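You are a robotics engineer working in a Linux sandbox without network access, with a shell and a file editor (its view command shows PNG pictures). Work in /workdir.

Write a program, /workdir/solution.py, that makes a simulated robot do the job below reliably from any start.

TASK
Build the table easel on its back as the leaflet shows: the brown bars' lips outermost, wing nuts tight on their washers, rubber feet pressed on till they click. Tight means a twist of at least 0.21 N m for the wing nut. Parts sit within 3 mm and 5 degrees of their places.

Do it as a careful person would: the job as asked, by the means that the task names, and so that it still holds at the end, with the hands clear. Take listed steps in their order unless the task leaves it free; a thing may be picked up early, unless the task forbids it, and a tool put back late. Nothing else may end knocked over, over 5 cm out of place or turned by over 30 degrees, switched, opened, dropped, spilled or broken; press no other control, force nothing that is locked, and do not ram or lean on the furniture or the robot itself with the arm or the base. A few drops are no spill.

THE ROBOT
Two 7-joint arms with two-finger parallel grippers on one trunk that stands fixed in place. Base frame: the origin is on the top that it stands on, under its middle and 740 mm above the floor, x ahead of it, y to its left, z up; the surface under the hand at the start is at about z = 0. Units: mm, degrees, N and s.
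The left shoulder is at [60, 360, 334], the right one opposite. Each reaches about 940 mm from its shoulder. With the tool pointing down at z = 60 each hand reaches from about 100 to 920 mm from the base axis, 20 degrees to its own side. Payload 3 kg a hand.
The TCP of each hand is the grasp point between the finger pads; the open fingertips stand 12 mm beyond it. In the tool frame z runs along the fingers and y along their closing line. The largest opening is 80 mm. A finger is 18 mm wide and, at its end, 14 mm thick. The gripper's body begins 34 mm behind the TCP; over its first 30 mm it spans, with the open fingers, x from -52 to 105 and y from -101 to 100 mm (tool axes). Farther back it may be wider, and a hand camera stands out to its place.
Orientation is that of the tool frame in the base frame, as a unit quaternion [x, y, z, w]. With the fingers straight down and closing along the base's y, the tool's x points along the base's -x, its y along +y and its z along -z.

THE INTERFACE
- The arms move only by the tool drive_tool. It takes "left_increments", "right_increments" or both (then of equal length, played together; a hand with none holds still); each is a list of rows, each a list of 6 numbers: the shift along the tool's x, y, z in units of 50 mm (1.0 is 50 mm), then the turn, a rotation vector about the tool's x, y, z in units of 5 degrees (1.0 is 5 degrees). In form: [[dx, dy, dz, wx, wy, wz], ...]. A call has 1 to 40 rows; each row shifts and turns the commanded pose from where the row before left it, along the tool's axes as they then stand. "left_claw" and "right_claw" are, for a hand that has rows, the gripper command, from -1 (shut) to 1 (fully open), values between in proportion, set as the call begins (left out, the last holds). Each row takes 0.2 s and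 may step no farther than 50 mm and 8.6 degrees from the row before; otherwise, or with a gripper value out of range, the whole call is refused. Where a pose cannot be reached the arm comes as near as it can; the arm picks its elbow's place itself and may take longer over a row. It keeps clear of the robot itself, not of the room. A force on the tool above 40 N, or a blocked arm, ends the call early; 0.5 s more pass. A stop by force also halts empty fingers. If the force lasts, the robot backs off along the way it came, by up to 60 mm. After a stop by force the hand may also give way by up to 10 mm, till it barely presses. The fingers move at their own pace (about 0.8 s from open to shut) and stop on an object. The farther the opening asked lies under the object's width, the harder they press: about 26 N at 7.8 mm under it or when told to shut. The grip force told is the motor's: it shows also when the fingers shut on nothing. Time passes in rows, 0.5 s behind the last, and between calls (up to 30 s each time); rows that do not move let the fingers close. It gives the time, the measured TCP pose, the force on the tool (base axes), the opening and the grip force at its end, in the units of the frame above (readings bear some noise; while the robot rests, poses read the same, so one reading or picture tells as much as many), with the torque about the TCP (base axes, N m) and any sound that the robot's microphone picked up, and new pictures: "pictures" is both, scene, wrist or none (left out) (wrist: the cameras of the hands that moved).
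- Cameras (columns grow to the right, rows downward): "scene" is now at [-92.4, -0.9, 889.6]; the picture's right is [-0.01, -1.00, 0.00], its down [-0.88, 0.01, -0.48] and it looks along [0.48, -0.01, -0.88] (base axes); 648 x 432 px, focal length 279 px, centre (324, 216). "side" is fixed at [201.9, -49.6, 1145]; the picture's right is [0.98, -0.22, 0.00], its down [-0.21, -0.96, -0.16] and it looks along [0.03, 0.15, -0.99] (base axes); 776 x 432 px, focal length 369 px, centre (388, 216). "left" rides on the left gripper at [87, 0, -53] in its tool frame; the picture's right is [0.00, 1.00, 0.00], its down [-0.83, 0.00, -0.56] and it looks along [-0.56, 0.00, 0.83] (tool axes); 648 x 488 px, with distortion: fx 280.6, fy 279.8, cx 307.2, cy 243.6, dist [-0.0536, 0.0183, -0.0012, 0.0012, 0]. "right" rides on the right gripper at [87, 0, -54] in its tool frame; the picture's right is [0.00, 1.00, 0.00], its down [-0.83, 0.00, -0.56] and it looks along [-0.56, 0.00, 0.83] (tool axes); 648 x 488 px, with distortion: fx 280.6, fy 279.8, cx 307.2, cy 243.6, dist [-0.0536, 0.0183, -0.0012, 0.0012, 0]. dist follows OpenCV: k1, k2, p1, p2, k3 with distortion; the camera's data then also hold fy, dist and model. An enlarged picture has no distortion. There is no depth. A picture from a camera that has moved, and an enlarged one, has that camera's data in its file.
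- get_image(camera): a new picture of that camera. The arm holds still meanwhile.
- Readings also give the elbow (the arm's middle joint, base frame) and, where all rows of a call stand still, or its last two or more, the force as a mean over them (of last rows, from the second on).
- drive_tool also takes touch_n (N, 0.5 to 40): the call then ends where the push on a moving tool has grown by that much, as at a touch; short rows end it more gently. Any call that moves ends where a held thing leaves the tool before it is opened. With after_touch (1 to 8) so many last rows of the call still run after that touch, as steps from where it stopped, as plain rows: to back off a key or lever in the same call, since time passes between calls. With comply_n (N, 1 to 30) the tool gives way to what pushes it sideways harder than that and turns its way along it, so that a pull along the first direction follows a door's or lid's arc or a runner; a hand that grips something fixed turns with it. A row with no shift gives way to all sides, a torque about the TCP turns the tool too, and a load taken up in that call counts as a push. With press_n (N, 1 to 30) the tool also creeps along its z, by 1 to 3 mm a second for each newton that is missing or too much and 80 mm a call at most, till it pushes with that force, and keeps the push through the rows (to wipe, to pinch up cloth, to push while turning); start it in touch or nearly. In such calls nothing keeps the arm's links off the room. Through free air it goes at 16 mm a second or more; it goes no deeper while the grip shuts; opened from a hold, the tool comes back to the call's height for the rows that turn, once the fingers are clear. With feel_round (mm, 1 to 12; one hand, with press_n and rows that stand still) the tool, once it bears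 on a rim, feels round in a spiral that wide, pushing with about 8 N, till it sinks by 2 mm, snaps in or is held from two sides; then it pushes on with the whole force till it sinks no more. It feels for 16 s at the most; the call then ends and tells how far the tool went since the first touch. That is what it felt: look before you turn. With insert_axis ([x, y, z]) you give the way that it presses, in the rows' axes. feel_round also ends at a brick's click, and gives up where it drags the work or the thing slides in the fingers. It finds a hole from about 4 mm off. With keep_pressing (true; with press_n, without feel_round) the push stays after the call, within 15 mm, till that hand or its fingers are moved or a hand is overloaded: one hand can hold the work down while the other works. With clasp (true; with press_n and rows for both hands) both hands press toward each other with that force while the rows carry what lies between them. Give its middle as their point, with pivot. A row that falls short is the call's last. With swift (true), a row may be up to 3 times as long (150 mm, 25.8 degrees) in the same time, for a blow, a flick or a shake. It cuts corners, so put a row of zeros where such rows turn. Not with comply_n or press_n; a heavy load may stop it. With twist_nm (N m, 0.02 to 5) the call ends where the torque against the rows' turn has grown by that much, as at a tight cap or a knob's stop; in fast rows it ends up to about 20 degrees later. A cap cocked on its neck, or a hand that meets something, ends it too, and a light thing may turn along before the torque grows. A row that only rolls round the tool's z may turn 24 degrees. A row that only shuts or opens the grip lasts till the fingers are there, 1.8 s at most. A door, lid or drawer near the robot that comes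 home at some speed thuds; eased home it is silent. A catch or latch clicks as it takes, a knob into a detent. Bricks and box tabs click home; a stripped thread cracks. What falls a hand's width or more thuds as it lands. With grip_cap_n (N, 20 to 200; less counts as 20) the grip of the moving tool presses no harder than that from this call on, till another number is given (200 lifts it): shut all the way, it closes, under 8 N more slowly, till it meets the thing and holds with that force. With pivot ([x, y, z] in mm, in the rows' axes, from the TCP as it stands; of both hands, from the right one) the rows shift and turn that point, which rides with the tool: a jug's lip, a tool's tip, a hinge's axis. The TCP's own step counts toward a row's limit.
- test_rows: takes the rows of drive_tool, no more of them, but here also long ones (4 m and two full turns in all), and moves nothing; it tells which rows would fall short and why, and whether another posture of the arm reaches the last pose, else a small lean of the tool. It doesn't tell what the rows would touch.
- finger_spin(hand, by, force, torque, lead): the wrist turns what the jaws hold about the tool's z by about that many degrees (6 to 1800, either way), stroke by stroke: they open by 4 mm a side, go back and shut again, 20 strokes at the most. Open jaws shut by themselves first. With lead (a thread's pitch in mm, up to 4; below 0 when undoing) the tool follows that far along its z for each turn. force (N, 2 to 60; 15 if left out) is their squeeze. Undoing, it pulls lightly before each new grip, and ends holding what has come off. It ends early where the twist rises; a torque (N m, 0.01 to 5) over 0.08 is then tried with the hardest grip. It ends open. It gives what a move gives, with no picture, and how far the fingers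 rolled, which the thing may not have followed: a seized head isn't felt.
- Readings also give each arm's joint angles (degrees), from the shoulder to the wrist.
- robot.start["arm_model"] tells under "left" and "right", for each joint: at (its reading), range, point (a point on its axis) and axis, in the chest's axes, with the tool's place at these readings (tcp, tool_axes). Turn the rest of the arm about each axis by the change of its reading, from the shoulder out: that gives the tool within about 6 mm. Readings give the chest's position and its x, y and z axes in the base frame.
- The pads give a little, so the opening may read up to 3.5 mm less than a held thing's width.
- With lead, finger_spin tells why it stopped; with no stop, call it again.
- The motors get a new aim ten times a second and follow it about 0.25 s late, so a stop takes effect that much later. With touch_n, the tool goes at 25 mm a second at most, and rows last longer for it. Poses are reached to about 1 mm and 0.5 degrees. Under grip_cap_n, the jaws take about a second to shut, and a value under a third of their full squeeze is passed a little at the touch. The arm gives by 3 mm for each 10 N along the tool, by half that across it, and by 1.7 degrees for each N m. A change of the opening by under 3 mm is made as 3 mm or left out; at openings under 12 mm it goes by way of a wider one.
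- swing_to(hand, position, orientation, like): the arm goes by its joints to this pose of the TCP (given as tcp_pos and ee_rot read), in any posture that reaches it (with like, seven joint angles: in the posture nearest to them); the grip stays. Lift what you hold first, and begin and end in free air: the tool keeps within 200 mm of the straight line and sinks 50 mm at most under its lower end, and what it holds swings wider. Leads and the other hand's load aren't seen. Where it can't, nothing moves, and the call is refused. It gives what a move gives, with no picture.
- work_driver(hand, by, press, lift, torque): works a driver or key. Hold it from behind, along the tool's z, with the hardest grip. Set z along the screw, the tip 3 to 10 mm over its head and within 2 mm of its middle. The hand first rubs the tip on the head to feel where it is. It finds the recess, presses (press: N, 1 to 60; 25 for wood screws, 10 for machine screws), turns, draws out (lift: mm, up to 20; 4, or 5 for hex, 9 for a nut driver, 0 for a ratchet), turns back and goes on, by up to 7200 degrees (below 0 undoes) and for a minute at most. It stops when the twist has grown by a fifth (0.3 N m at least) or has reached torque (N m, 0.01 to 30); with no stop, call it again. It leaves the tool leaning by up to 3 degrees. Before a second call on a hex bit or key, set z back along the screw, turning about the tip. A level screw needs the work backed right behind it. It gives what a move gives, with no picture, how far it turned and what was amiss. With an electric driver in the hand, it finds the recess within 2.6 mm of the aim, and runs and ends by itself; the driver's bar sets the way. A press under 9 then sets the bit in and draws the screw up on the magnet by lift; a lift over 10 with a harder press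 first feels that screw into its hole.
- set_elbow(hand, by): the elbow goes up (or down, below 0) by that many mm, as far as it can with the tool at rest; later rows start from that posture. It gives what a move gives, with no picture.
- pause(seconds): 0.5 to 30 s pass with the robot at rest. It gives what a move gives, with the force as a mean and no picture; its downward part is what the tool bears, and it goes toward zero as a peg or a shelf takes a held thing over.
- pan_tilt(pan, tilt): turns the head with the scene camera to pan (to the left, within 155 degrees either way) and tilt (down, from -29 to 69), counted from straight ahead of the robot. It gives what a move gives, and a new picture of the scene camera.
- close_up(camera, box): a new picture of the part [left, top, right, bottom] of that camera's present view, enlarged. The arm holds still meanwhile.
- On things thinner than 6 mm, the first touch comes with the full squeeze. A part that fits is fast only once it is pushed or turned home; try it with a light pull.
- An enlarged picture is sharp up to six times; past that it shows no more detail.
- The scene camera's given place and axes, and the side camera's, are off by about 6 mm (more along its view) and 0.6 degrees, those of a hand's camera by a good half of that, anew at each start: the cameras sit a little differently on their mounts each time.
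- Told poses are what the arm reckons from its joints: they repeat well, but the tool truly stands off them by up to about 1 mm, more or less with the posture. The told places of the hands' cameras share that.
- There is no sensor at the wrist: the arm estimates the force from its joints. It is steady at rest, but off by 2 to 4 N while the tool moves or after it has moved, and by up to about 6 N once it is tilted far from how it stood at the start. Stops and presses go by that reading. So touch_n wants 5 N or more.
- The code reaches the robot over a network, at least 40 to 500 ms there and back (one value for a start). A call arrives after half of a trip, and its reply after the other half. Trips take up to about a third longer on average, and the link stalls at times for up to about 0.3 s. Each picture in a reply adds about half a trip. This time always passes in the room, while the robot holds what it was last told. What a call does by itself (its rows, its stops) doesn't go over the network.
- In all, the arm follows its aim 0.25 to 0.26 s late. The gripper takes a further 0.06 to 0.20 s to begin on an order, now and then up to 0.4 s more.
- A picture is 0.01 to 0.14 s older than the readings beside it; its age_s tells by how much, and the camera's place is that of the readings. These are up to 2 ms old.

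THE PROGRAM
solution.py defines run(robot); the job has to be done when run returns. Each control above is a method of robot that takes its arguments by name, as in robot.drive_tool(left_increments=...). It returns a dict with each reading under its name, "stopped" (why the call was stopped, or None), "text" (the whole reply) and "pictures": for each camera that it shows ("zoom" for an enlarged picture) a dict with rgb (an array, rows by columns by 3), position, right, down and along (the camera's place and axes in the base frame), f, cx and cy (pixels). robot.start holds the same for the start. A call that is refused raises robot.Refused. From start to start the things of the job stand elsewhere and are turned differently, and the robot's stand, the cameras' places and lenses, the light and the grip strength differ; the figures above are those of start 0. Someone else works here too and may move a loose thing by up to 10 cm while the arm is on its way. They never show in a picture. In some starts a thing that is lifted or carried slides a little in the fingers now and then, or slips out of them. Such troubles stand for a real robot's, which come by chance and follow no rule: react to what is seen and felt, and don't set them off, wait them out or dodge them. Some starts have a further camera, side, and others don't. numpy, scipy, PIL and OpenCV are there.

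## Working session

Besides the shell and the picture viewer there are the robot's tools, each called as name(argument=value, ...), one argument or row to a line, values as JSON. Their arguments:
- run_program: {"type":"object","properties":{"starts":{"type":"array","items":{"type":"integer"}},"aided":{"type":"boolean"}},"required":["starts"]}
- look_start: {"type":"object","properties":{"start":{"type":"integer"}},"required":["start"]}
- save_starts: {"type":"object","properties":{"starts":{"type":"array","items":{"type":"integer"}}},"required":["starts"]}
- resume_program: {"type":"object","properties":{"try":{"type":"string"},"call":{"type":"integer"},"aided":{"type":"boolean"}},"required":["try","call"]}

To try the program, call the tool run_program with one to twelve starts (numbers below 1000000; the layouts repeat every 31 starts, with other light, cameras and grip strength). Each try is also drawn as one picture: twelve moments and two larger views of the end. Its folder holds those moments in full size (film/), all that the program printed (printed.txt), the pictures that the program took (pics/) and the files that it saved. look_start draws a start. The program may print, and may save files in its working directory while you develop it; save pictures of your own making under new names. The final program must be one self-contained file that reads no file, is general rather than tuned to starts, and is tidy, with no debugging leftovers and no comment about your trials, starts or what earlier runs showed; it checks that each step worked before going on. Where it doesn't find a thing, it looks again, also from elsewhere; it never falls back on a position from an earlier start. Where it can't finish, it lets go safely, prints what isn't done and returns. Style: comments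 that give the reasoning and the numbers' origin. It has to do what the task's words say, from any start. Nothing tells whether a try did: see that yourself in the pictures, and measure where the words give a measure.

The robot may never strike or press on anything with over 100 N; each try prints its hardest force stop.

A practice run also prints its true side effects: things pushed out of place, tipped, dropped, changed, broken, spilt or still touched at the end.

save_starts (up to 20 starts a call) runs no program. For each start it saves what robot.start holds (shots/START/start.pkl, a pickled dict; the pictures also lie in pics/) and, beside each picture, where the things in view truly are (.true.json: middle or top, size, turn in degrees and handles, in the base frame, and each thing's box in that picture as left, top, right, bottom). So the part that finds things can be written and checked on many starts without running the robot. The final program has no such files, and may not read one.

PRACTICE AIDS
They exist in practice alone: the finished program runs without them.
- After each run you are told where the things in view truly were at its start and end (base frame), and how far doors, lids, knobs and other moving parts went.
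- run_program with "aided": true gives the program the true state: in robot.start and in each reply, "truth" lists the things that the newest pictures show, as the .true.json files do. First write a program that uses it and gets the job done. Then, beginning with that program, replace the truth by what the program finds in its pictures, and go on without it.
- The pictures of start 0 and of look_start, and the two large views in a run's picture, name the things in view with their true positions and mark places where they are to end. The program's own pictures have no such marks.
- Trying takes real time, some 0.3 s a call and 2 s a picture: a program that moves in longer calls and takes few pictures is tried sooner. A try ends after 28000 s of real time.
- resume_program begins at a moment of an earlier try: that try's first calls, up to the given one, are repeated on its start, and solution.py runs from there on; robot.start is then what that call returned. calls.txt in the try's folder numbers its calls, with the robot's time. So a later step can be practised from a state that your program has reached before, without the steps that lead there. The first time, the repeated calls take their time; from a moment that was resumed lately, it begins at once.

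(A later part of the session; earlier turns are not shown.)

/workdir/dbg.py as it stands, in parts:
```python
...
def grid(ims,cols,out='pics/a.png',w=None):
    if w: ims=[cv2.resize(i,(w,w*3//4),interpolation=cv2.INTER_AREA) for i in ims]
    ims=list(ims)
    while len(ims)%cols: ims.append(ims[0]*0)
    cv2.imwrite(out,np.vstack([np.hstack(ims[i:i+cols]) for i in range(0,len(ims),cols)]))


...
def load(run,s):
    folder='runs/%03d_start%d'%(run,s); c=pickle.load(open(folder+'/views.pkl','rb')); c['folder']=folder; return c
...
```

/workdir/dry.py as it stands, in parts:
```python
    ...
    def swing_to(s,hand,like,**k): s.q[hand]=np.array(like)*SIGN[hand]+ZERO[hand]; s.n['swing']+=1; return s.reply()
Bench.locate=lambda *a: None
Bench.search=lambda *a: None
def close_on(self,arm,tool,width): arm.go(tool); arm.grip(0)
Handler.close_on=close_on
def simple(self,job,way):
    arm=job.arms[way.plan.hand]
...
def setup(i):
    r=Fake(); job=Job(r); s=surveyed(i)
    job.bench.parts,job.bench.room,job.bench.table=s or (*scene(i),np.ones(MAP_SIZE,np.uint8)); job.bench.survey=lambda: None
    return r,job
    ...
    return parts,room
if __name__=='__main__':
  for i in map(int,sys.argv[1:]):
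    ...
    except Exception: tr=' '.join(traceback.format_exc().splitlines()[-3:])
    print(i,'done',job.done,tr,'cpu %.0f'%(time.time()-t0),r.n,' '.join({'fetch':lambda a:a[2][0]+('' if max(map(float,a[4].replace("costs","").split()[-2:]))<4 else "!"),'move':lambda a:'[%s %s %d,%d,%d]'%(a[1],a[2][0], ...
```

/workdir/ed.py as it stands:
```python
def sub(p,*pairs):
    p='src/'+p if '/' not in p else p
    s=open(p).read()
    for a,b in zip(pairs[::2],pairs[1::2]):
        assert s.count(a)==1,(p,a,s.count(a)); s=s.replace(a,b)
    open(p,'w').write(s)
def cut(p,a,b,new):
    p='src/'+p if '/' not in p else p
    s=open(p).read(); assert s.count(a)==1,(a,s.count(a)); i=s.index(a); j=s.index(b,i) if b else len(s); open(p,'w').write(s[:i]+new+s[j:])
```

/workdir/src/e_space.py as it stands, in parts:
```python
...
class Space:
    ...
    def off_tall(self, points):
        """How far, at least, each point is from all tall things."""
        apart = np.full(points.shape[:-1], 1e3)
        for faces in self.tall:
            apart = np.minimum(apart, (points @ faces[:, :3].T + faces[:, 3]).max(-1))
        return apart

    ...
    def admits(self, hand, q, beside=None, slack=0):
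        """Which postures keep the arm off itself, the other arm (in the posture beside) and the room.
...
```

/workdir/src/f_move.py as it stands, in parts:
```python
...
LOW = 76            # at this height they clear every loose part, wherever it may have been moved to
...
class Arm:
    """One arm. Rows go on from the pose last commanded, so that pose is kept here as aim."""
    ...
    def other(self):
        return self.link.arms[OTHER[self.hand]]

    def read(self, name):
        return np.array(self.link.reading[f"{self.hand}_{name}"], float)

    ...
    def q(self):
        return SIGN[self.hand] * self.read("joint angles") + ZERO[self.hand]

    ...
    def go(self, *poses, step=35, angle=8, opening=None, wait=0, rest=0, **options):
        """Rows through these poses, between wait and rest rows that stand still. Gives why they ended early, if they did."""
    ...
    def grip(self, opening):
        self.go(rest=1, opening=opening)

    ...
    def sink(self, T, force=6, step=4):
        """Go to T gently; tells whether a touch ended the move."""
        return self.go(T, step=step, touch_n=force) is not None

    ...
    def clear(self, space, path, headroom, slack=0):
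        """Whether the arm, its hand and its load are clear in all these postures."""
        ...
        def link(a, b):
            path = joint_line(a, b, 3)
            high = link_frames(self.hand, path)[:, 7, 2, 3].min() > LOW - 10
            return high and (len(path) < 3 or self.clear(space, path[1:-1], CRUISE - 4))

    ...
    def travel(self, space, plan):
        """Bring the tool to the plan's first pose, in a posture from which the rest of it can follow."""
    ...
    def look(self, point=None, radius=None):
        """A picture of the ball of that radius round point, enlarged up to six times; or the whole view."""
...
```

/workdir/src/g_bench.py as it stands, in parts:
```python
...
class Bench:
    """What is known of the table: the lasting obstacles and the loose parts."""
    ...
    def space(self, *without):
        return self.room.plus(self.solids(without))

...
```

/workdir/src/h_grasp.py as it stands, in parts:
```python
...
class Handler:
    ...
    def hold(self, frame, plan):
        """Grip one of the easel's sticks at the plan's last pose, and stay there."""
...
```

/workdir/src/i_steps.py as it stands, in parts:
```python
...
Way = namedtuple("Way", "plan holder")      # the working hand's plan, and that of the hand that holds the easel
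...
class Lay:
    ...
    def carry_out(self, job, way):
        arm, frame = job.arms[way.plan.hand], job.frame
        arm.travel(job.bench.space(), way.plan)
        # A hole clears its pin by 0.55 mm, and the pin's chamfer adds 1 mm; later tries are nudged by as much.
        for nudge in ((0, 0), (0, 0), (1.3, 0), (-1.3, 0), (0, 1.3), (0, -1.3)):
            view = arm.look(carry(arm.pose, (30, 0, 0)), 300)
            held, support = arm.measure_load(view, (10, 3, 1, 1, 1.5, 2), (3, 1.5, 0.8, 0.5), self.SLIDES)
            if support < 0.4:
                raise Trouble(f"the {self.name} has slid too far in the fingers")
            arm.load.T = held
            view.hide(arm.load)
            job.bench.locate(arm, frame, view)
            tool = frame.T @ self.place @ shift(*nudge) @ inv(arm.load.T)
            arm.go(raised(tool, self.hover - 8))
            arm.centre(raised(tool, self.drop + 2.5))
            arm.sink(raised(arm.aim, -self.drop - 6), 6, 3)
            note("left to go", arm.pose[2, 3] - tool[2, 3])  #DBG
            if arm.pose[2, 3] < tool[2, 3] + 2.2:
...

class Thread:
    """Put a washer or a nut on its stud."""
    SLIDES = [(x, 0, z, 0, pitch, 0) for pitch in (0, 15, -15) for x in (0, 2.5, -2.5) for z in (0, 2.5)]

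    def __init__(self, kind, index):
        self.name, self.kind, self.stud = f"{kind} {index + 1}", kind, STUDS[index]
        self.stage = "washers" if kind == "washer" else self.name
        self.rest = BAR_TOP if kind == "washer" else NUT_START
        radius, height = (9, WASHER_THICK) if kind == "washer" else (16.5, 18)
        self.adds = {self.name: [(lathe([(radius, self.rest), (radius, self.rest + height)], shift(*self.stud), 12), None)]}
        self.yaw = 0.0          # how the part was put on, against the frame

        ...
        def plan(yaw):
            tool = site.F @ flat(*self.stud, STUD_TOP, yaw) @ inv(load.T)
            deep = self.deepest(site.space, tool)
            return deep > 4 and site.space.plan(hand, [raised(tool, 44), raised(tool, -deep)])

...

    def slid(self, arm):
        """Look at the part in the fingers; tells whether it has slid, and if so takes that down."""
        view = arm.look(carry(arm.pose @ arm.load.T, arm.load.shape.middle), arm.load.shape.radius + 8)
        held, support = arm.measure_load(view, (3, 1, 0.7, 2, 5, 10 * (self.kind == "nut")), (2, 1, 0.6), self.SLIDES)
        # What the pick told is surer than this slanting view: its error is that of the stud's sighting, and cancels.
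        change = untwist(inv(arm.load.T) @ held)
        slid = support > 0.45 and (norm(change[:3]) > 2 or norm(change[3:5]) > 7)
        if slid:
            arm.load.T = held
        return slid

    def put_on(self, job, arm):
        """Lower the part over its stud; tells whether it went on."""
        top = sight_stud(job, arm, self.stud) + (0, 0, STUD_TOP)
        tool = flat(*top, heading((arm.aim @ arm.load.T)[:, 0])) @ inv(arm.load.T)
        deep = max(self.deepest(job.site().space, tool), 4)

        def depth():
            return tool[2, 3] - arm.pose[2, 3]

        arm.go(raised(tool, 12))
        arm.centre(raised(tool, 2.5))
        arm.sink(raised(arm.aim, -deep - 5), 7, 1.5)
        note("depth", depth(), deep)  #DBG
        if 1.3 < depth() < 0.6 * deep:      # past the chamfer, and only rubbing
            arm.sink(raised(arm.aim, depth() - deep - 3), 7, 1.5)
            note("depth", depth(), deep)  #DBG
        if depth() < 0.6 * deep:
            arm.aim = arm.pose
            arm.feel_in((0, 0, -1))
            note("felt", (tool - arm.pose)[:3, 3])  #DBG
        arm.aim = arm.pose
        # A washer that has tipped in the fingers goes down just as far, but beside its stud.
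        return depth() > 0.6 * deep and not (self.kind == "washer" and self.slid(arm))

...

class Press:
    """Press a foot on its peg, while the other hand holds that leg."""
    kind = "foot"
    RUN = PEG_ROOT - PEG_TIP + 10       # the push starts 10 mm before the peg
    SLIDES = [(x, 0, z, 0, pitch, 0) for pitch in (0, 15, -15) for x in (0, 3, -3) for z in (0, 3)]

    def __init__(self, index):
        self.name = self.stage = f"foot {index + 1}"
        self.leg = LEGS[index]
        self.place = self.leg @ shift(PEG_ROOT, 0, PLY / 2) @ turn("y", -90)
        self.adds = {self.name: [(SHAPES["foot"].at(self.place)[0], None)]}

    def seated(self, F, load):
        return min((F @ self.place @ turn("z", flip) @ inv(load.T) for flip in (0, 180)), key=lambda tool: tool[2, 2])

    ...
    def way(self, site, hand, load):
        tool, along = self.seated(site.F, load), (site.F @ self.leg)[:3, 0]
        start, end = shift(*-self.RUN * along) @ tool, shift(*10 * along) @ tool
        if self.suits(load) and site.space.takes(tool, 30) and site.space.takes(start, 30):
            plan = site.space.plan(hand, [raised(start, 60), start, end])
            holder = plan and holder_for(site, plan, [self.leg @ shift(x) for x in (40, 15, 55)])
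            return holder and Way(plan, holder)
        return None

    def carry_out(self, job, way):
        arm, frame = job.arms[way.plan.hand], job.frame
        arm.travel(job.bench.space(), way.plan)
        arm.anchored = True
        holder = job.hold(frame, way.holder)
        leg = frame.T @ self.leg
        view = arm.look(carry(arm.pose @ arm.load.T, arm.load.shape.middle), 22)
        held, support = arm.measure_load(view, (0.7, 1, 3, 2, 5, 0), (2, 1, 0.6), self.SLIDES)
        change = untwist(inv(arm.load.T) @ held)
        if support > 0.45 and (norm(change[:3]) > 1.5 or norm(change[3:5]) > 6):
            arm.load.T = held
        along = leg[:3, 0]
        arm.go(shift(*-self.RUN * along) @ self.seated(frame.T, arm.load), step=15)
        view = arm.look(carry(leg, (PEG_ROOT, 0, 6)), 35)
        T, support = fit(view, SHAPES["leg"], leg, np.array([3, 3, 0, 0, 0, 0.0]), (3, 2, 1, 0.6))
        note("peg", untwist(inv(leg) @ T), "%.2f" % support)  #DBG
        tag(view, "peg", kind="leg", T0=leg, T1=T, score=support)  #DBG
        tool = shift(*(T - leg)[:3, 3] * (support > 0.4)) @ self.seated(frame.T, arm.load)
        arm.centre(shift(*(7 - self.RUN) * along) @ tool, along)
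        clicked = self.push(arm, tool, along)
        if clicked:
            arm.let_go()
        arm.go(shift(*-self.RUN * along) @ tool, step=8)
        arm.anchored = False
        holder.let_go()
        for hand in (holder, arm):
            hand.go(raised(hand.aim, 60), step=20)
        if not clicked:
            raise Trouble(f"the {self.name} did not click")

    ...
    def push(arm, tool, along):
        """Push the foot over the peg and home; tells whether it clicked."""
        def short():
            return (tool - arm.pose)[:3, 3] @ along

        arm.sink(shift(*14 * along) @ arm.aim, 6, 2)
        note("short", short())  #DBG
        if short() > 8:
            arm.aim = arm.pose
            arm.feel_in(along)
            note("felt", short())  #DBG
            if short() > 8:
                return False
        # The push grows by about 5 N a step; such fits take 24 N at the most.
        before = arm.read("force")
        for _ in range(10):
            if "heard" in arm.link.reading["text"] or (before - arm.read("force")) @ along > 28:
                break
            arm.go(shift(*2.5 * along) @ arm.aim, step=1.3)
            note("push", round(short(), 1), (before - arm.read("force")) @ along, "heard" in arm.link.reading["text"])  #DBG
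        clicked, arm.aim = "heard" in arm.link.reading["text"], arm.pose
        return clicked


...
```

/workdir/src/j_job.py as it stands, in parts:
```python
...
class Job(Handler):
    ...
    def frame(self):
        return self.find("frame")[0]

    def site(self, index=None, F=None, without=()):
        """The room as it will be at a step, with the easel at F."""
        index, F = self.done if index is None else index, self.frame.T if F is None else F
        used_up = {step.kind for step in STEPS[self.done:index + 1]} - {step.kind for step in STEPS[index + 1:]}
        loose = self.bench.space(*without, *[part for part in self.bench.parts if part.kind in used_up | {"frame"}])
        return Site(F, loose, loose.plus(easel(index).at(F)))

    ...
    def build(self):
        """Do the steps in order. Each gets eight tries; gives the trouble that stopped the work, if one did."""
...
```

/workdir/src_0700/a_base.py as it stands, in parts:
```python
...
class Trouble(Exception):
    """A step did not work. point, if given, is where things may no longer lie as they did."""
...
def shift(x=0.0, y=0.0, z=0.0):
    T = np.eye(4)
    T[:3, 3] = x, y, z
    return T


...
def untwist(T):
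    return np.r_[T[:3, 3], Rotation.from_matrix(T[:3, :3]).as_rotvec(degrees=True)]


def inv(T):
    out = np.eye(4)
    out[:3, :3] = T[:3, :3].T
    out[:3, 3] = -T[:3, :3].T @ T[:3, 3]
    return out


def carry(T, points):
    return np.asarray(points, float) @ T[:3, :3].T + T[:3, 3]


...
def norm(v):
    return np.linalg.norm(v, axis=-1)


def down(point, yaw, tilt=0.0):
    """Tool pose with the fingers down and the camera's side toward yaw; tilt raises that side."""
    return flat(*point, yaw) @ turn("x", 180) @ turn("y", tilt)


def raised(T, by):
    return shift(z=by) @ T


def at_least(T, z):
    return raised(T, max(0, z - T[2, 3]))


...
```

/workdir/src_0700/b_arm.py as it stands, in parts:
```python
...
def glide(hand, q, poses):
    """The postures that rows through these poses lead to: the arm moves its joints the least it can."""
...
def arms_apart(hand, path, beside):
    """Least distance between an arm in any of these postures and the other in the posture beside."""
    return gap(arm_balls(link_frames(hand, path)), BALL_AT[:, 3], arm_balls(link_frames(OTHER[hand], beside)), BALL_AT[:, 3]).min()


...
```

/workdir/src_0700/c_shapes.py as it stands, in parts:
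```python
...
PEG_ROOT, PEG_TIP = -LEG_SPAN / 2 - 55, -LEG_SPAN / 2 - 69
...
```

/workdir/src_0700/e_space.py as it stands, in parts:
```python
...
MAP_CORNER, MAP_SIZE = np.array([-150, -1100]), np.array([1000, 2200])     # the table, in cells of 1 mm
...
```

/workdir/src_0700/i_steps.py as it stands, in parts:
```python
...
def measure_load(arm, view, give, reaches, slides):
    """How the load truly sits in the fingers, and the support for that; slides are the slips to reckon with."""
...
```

```bash
cd /workdir; cat > /tmp/e2.py <<'EOF'
from ed import *
sub('i_steps.py', '''class Thread:
    """Put a washer or a nut on its stud."""
    SLIDES = [(x, 0, z, 0, pitch, 0) for pitch in (0, 15, -15) for x in (0, 2.5, -2.5) for z in (0, 2.5)]
''', '''class Fitting:
    """What the steps with a small part have in common."""
    SLIDES = [(x, 0, z, 0, pitch, 0) for pitch in (0, 15, -15) for x in (0, 2.7, -2.7) for z in (0, 2.7)]
    GIVE = {"washer": (3, 1, 0.7, 2, 5, 0), "nut": (3, 1, 0.7, 2, 5, 10), "foot": (0.7, 1, 3, 2, 5, 0)}

    def slid(self, arm):
        """Look at the part in the fingers; tells whether it has slid, and if so takes that down."""
        view = arm.look(carry(arm.pose @ arm.load.T, arm.load.shape.middle), arm.load.shape.radius + 8)
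        held, support = arm.measure_load(view, self.GIVE[self.kind], (2, 1, 0.6), self.SLIDES)
        # What the pick told is surer than this slanting view: its error is that of the next sighting, and cancels.
        change = untwist(inv(arm.load.T) @ held)
        slid = support > 0.45 and (norm(change[:3]) > 2 or norm(change[3:5]) > 7)
        if slid:
            arm.load.T = held
        return slid

    def arrive(self, job, arm, way):
        """Carry the part to where the way begins. Gives that way, or a new one if the part has slid."""
        arm.travel(job.bench.space(), way.plan)
        if self.slid(arm):
            way = self.way(job.site(), arm.hand, arm.load)
            if not way:
                raise Trouble(f"the {self.name} has slid too far in the fingers")
            arm.travel(job.bench.space(), way.plan)
        return way


class Thread(Fitting):
    """Put a washer or a nut on its stud."""
''')
cut('i_steps.py', '''    def slid(self, arm):
        """Look at the part in the fingers; tells whether it has slid, and if so takes that down."""
        view = arm.look(carry(arm.pose @ arm.load.T, arm.load.shape.middle), arm.load.shape.radius + 8)
        held, support = arm.measure_load(view, (3,''', '    def put_on(', '')
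sub('i_steps.py', '''            arm.travel(job.bench.space(), way.plan)
            if self.slid(arm):
                way = self.way(job.site(), arm.hand, arm.load)
                if not way:
                    raise Trouble(f"the {self.name} has slid too far in the fingers")
                arm.travel(job.bench.space(), way.plan)
            if self.put_on(job, arm):
''', '''            way = self.arrive(job, arm, way) if not _ else self.arrive(job, arm, self.way(job.site(), arm.hand, arm.load) or way)
            if self.put_on(job, arm):
''')
sub('i_steps.py', '''            way = self.arrive(job, arm, way) if not _ else self.arrive(job, arm, self.way(job.site(), arm.hand, arm.load) or way)
            if self.put_on(job, arm):
                break
            arm.go(raised(arm.aim, 44), step=8)
        else:
''', '''            self.arrive(job, arm, way)
            if self.put_on(job, arm):
                break
            arm.go(raised(arm.aim, 44), step=8)
            way = self.way(job.site(), arm.hand, arm.load)
            if not way:
                raise Trouble(f"the {self.name} has slid too far in the fingers")
        else:
''')
sub('i_steps.py', '''class Press:
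''', '''class Press(Fitting):
''', '''    SLIDES = [(x, 0, z, 0, pitch, 0) for pitch in (0, 15, -15) for x in (0, 3, -3) for z in (0, 3)]
''', '', '''            return holder and Way(plan, holder)
''', '''            # With its camera lowered the hand sees the peg badly, so the other tilt is the better one.
            return holder and Way(plan._replace(cost=plan.cost + 2 * (tool[2, 0] < 0)), holder)
''')
cut('i_steps.py', '''        arm.travel(job.bench.space(), way.plan)
        arm.anchored = True
''', '''        view = arm.look(carry(leg, (PEG_ROOT, 0, 6)), 35)''', '''        way = self.arrive(job, arm, way)
        arm.anchored = True
        holder = job.hold(frame, way.holder)
        leg = frame.T @ self.leg
        along = leg[:3, 0]
        start = shift(*-self.RUN * along) @ self.seated(frame.T, arm.load)
        arm.go(raised(start, 25), step=15)
        if arm.sink(start, 7):
            raise Trouble("something was in the fingers' way", start[:3, 3])
''')
sub('i_steps.py', '''        for _ in range(10):
            if "heard" in arm.link.reading["text"] or (before - arm.read("force")) @ along > 28:''', '''        for _ in range(16):
            if "heard" in arm.link.reading["text"] or (before - arm.read("force")) @ along > 30:''')
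EOF
python /tmp/e2.py
python - <<'EOF'
import re
s=open('/workdir/dry.py').read()
s=s.replace('''Bench.locate=lambda *a: None
''','''Bench.locate=lambda *a: None
Bench.measure=lambda *a: None
Arm.look=lambda *a: None
Arm.measure_load=lambda s,*a: (s.load.T,1.0)
''')
s=s.replace('def close_on(self,arm,tool,width): arm.go(tool); arm.grip(0)','def close_on(self,arm,tool,*a): arm.go(tool); arm.grip(0)')
s=s.replace("""'move':lambda a:'[%s %s %d,%d,%d]'%(a[1],a[2][0],*a[3][:2],a[4])""","""'move':lambda a:'[%s %s %d,%d,%d%s]'%(a[1],a[2][0],*a[3][:2],a[4],' '+a[5] if len(a)>5 and a[5] else '')""")
open('/workdir/dry.py','w').write(s)
EOF
cat dbg.py | head -40; python build.py ex/log.py; (timeout 550 python dry.py 0 2 3 5 | grep -v NOYAW > /tmp/d0.txt &  timeout 550 python dry.py 1 4 6 7| grep -v NOYAW > /tmp/d1.txt; wait); cat /tmp/d0.txt /tmp/d1.txt
```

```text
import pickle,glob,json,os,time
exec(''.join(open(f).read() for f in sorted(glob.glob('src/*.py'))))
np.set_printoptions(precision=2,suppress=True,linewidth=200)
def overlay(view,items,k=1,reach=1.0):
    im=cv2.resize(view.rgb.astype(np.uint8)[...,::-1].copy(),None,fx=k,fy=k,interpolation=cv2.INTER_CUBIC)
    for shape,T in items:
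        P,found,n,sc,w=find_edges(view,shape,T,reach); P=shape.point[P]
        for p,f,ww in zip(view.project(carry(T,P)),found,w):
            cv2.circle(im,tuple(((p+.5)*k*8-4).astype(int)),8,(0,0,255) if ww>.3 else (255,0,255),-1,cv2.LINE_AA,3)
    return im
def grid(ims,cols,out='pics/a.png',w=None):
    if w: ims=[cv2.resize(i,(w,w*3//4),interpolation=cv2.INTER_AREA) for i in ims]
    ims=list(ims)
    while len(ims)%cols: ims.append(ims[0]*0)
    cv2.imwrite(out,np.vstack([np.hstack(ims[i:i+cols]) for i in range(0,len(ims),cols)]))


LEVEL=1
def note(*a,level=1):
    if level<=LEVEL: print(*a)
def tag(*a,**k): pass
@lru_cache(None)
def pic_index(folder):
    calls=[l.split() for l in open(folder+'/calls.txt')]; ns=[int(c[0]) for c in calls if c[3]=='close_up']
    return dict(zip(ns,sorted(glob.glob(folder+'/pics/*_zoom.png'),key=lambda f:int(os.path.basename(f).split('_')[0]))))
def pic_of(d,folder):
    return pic_index(folder)[d['n']]
KIND={'frame':'frame','leg':'leg','mast':'mast','ledge':'ledge','bar':'bar','washer':'washer','nut':'nut','foot':'foot','board':'board'}
def true_parts(s):
    import lay
    return [(t['name'].split()[-1],np.array(t['centre']),t['yaw'],t['tilt']) for t in lay.truth(s%31) if t['name'].split()[-1] in KIND]
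def view_of(d,folder):
    v=View.__new__(View); v.rgb=cv2.imread(pic_of(d,folder))[...,::-1].astype(np.float32); v.size=np.array(v.rgb.shape[1::-1])
    for k in ('tool','T','opening','mat','f','centre'): setattr(v,k,d[k])
    v.hiders=[carry(v.tool,s) for s in hand_solids(v.opening)]; v.inked=lru_cache(None)(lambda name: v.ink(cv2.GaussianBlur(v.rgb,(0,0),0.8),name)); v.d=d; v.hiders=d.get('hiders',v.hiders); v.known=d.get('known',[]); v.blob=d.get('blob')
    return v
def load(run,s):
    folder='runs/%03d_start%d'%(run,s); c=pickle.load(open(folder+'/views.pkl','rb')); c['folder']=folder; return c
def old_views(s):
    c=pickle.load(open(f'runs/023_start{s}/cap.pkl','rb')); FX=pickle.load(open('seat023.pkl','rb')); out=[]
0 done 19 None cpu 77 {'rows': 2193, 'swing': 25} [frame r 275,40,-90] l r l r r l l! l l l l r <no room to turn> <no room to turn> <no room to turn> <no room to turn> [frame r 275,80,150] l r <the right arm found no way> <the right arm found no way> <the right arm found no way> <the right arm found no way> [frame r 275,80,-149] r r r [frame r 300,120,119] r! [frame r 275,160,90] r
2 done 19 None cpu 74 {'rows': 1844, 'swing': 49} [frame r 250,80,-149] l r l r l l l! l l [frame r 275,120,180] r l l l [frame r 275,40,-90] r r l r [frame l 225,40,150] r [frame l 250,-80,-149] [foot r 396,108,0] r
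3 done 19 None cpu 89 {'rows': 2060, 'swing': 28} [frame r 325,200,-90] l r l r l [frame l 400,400,-90] l l l l! l l [frame l 275,80,180] r l [frame r 300,160,-90] l r l r [frame r 475,-200,119] r [frame l 400,400,59] r
5 done 19 None cpu 46 {'rows': 1849, 'swing': 31} [frame r 300,40,-120] l r l r r l l! l l [frame l 300,120,180] r l r! l [frame r 275,80,-149] r r r r [frame r 300,120,-90] l [frame r 250,160,90] r
1 done 19 None cpu 25 {'rows': 1919, 'swing': 90} [frame l 350,160,180] r l r [ledge r 336,-154,90 makeshift 24/36 slack 0] l r r! r! r r r l r l [nut r 368,-105,0 makeshift 23/0 slack 0] r r [nut r 366,-180,0 makeshift 31/0 slack 0] r r [frame r 250,80,-149] r [frame r 250,0,180] r
4 done 19 None cpu 19 {'rows': 1889, 'swing': 72} [frame l 475,80,180] l l l r r r! r! r r r! l r r [frame l 300,0,180] r r r r [frame r 250,40,150] r r
6 done 19 None cpu 135 {'rows': 2457, 'swing': 73} [frame r 225,120,-90] l l l [frame r 200,120,150] l [frame r 225,120,-120] [bar l 358,-127,90 makeshift 24/0 slack 0] r [frame r 425,-240,119] l l l l r [frame l 300,400,-90] l [frame r 225,160,59] l r [frame r 250,240,-90] [nut r 335,71,45 makeshift 31/0 slack 0] l r [frame r 275,160,-90] l [frame r 300,280,-90] r [frame r 425,-240,119] r! [frame l 325,400,59] r!
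7 done 19 None cpu 73 {'rows': 2124, 'swing': 31} [frame r 325,80,-90] l r l r r l r! l l l l [frame r 275,160,-30] r r [nut r 439,-9,-108 makeshift 30/0 slack 0] [nut r 384,41,180] r l [frame r 300,120,29] [nut l 374,-31,0 makeshift 29/20 slack 0] l l [frame r 475,-240,119] r [frame r 275,200,90] r
```

```bash
cd /workdir; cat mp.py; cat > t26.py <<'EOF'
from dry import *
import dry
def draw(job,name,extra=()):
    sp=job.bench.space(); H=sp.heights.astype(float)
    im=np.dstack([np.clip(60+H*3*(H>0)+80*(H>0),0,255)]*3).astype(np.uint8); im[job.bench.table==0]//=2
    P=np.dstack([*np.indices(H.shape),0*H])[::2,::2]+(*MAP_CORNER,0); t=(sp.off_tall(P)<0).repeat(2,0).repeat(2,1); im[t]=(160,90,40)
    R=job.bench.room.heights>0; im[R&~t,0]=0
    im=im[100:900,100:1900][::-1,::-1].copy()
    for y in range(-900,800,100): cv2.putText(im,str(y),(int(800-y)-15,795),0,.5,(0,255,255),1)
    for x in range(0,750,100): cv2.putText(im,str(x),(2,int(750-x)),0,.5,(0,255,255),1)
    cv2.putText(im,name,(60,40),0,1.2,(0,0,255),2)
    return cv2.resize(im,None,fx=.5,fy=.5,interpolation=cv2.INTER_AREA)
if __name__=='__main__':
    ims=[draw(setup(int(i))[1],i) for i in sys.argv[1:]]; grid(ims,2)
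EOF
python t26.py 0 2 3 5 6 7
```

```text
from dbg import *
import sys,lay
ims=[]
for d in sys.argv[1:]:
    e=pickle.load(open(d+'/views.pkl','rb'))['extra']; i=int(d.split('start')[1])%31
    H=e['heights']; g=np.dstack([*np.indices(H.shape)])*4+MAP_CORNER; P=np.dstack([g,np.full(H.shape,5)])
    im=np.zeros(H.shape+(3,),np.uint8); im[e['table']>0]=(40,90,40); im[H>0]=np.dstack([80+H//2]*3)[H>0]
    im[Space(None,e['tall']).off_tall(P)<0]//=2; im[...,0][Space(None,e['tall']).off_tall(P)<0]+=110
    px=lambda p:(np.array(p)[...,:2]-MAP_CORNER)[...,::-1]/4
    for k,T,s in e['parts']:
        for so in SHAPES[k].at(T): cv2.polylines(im,[cv2.convexHull(px(so).astype(np.int32))],True,(0,220,255) if Part(k,None,T,s).sure else (255,0,255))
    for t in lay.truth(i):
        if 'leaflet' in t['name']: cv2.circle(im,tuple(px(t['centre']).astype(int)),4,(255,255,255),-1)
    im=np.ascontiguousarray(im[::-1,::-1][10:,50:-40]); cv2.putText(im,d[-3:]+' L%d'%i,(2,12),0,.45,(255,255,255)); ims.append(im)
while len(ims)%3: ims.append(ims[0]*0)
cv2.imwrite('pics/a.png',np.vstack([np.hstack(ims[j:j+3]) for j in range(0,len(ims),3)]))
```

View /workdir/pics/a.png

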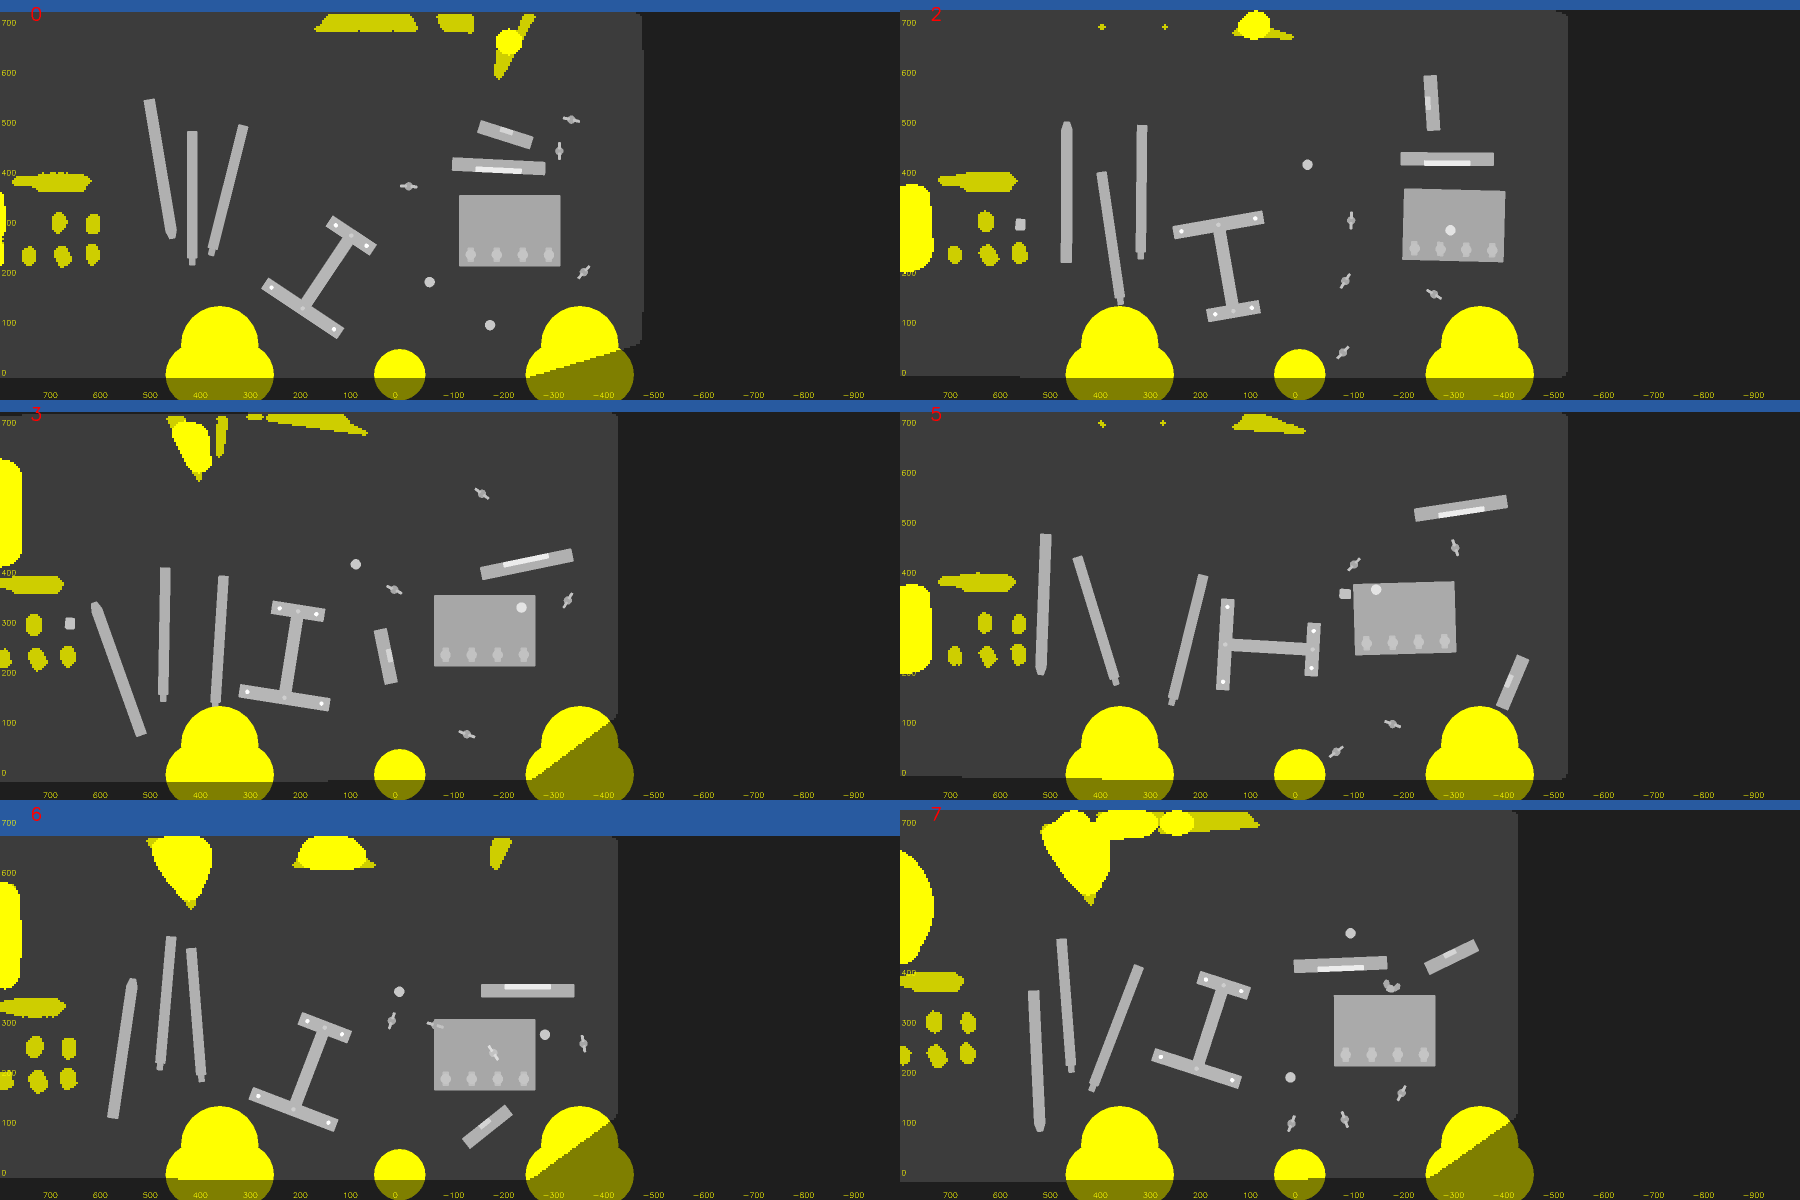

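```bash
cd /workdir; sed -i 's/(\*MAP_CORNER,0); t=/(*MAP_CORNER,5); t=/' t26.py; python t26.py 0 2 3 5 6 7
```

```text
(no output)
```

View /workdir/pics/a.png

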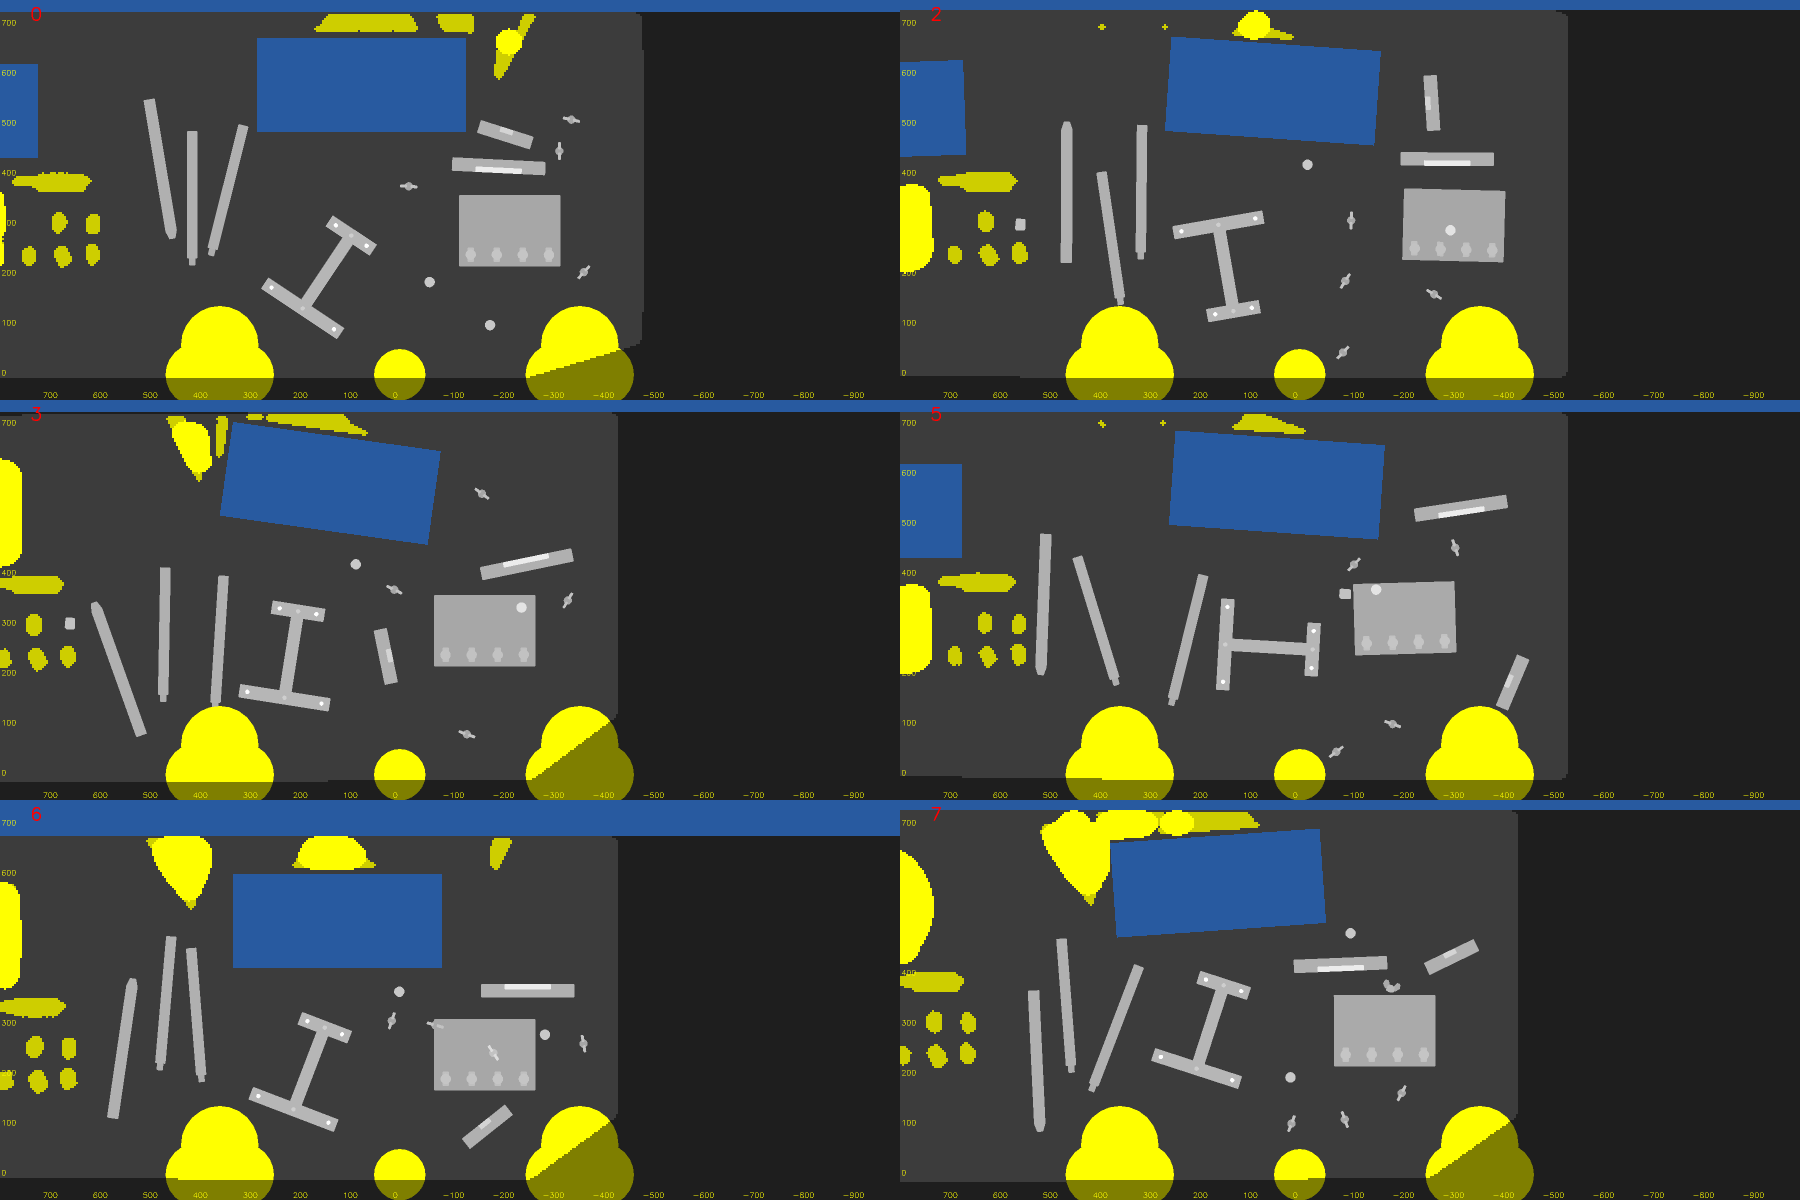

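```bash
cd /workdir; cat > t27.py <<'EOF'
from dry import *
import dry,dbg
r,job=setup(int(sys.argv[1]))
old=dry.simple
def simple2(self,job,way):
    try: return old(self,job,way)
    except Trouble as t:
        arm=job.arms[way.plan.hand]
        print(self.name,t,'\n plan',way.plan.hand,way.plan.cost,way.plan.path[0].round(),way.plan.path[-1].round(),'\n holder',way.holder.cost,way.holder.path[-1].round(),'actual',arm.other.q.round(),'apart plan',arms_apart(arm.hand,way.plan.path,way.holder.path[-1]),'actual',arms_apart(arm.hand,way.plan.path,arm.other.q),'\n arm at',arm.q.round(),arm.aim[:3,3],'goal',way.plan.poses[0][:3,3],flush=True)
        sp=job.bench.space(); 
        for lev in (LOW+24,LOW):
            p=glide(arm.hand,way.plan.path[0],[at_least(way.plan.poses[0],lev)]); print(lev,sp.admits(arm.hand,p,arm.other.q,4).all(),arms_apart(arm.hand,p,arm.other.q),arm.clear(sp,p[-1:],8))
        raise
for c in (Lay,Thread,Tighten,Press): c.carry_out=simple2
job.build()
EOF
timeout 400 python t27.py 0 | grep -v NOYAW
```

```text
tightening nut 2 no room to turn 
 plan right 0.5417300356584842 [  43.   22.   29. -135.  -22.  152.  -74.] [  52.   20.   20. -135.  -15.  153.  -79.] 
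 holder 2.997539501937558 [ -18.   52.  -51. -114.   53.  115.  123.] actual [ -51.   35.  -16. -117.   23.  130.  141.] apart plan 59.50201699312376 actual -37.1073864703946 
 arm at [   9.  -32.  -41. -129.  -15.   84.   63.] [ 330. -590.  400.] goal [200.  127.5  89.6]
100 False -9.735706562381253 False
76 False -9.82767424129365 False
tightening nut 2 no room to turn 
 plan right 0.5417300356584842 [  43.   22.   29. -135.  -22.  152.  -74.] [  52.   20.   20. -135.  -15.  153.  -79.] 
 holder 2.997539501937558 [ -18.   52.  -51. -114.   53.  115.  123.] actual [ -51.   35.  -16. -117.   23.  130.  141.] apart plan 59.50201699312376 actual -37.003441464256696 
 arm at [   9.  -32.  -41. -129.  -15.   84.   63.] [ 330. -590.  400.] goal [200.  127.5  89.6]
100 False -9.635829401068861 False
76 False -9.72792366076284 False
tightening nut 2 no room to turn 
 plan right 0.5417300356584842 [  43.   22.   29. -135.  -22.  152.  -74.] [  52.   20.   20. -135.  -15.  153.  -79.] 
 holder 2.997539501937558 [ -18.   52.  -51. -114.   53.  115.  123.] actual [ -51.   35.  -16. -117.   23.  130.  141.] apart plan 59.50201699312376 actual -36.89927201861674 
 arm at [   9.  -32.  -41. -129.  -15.   84.   63.] [ 330. -590.  400.] goal [200.  127.5  89.6]
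100 False -9.53571983563829 False
76 False -9.627940296786335 False
tightening nut 2 no room to turn 
 plan right 0.5417300356584842 [  43.   22.   29. -135.  -22.  152.  -74.] [  52.   20.   20. -135.  -15.  153.  -79.] 
 holder 2.997539501937558 [ -18.   52.  -51. -114.   53.  115.  123.] actual [ -51.   35.  -16. -117.   23.  130.  141.] apart plan 59.50201699312376 actual -36.79487278594314 
 arm at [   9.  -32.  -41. -129.  -15.   84.   63.] [ 330. -590.  400.] goal [200.  127.5  89.6]
100 False -9.435388832381179 False
76 False -9.527735268352643 False
tightening nut 3 the right arm found no way 
 plan right 0.5473060038610716 [  42.   17.   30. -143.  -21.  156.  -75.] [  56.   15.   17. -143.  -11.  157.  -82.] 
 holder 1.6671684389517893 [ -47.   33.   -8. -121.    0.  134.  123.] actual [ -67.   33.   12. -120.  -15.  132.  134.] apart plan 52.20249436749201 actual 9.872310783451638 
 arm at [   6.  -31.  -38. -130.  -14.   84.   61.] [ 330. -590.  400.] goal [180.72  91.71  89.6 ]
100 False 32.55606553293609 False
76 False 32.40665459091528 False
tightening nut 3 the right arm found no way 
 plan right 0.5473060038610716 [  42.   17.   30. -143.  -21.  156.  -75.] [  56.   15.   17. -143.  -11.  157.  -82.] 
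 holder 1.6671684389517893 [ -47.   33.   -8. -121.    0.  134.  123.] actual [ -67.   33.   12. -120.  -15.  132.  134.] apart plan 52.20249436749201 actual 9.76431315138808 
 arm at [   6.  -31.  -39. -130.  -14.   84.   61.] [ 330. -590.  400.] goal [180.72  91.71  89.6 ]
100 False 32.43950172044009 False
76 False 32.29016108199369 False
tightening nut 3 the right arm found no way 
 plan right 0.5473060038610716 [  42.   17.   30. -143.  -21.  156.  -75.] [  56.   15.   17. -143.  -11.  157.  -82.] 
 holder 1.6671684389517893 [ -47.   33.   -8. -121.    0.  134.  123.] actual [ -67.   33.   12. -120.  -15.  132.  134.] apart plan 52.20249436749201 actual 9.656044497794952 
 arm at [   6.  -31.  -39. -130.  -14.   84.   61.] [ 330. -590.  400.] goal [180.72  91.71  89.6 ]
100 False 32.32264750707873 False
76 False 32.17337767262876 False
tightening nut 3 the right arm found no way 
 plan right 0.5473060038610716 [  42.   17.   30. -143.  -21.  156.  -75.] [  56.   15.   17. -143.  -11.  157.  -82.] 
 holder 1.6671684389517893 [ -47.   33.   -8. -121.    0.  134.  123.] actual [ -68.   33.   12. -120.  -15.  132.  134.] apart plan 52.20249436749201 actual 9.547497143073855 
 arm at [   7.  -31.  -39. -130.  -14.   84.   61.] [ 330. -590.  400.] goal [180.72  91.71  89.6 ]
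100 False 32.205496562733885 False
76 False 32.05629803811661 False
```

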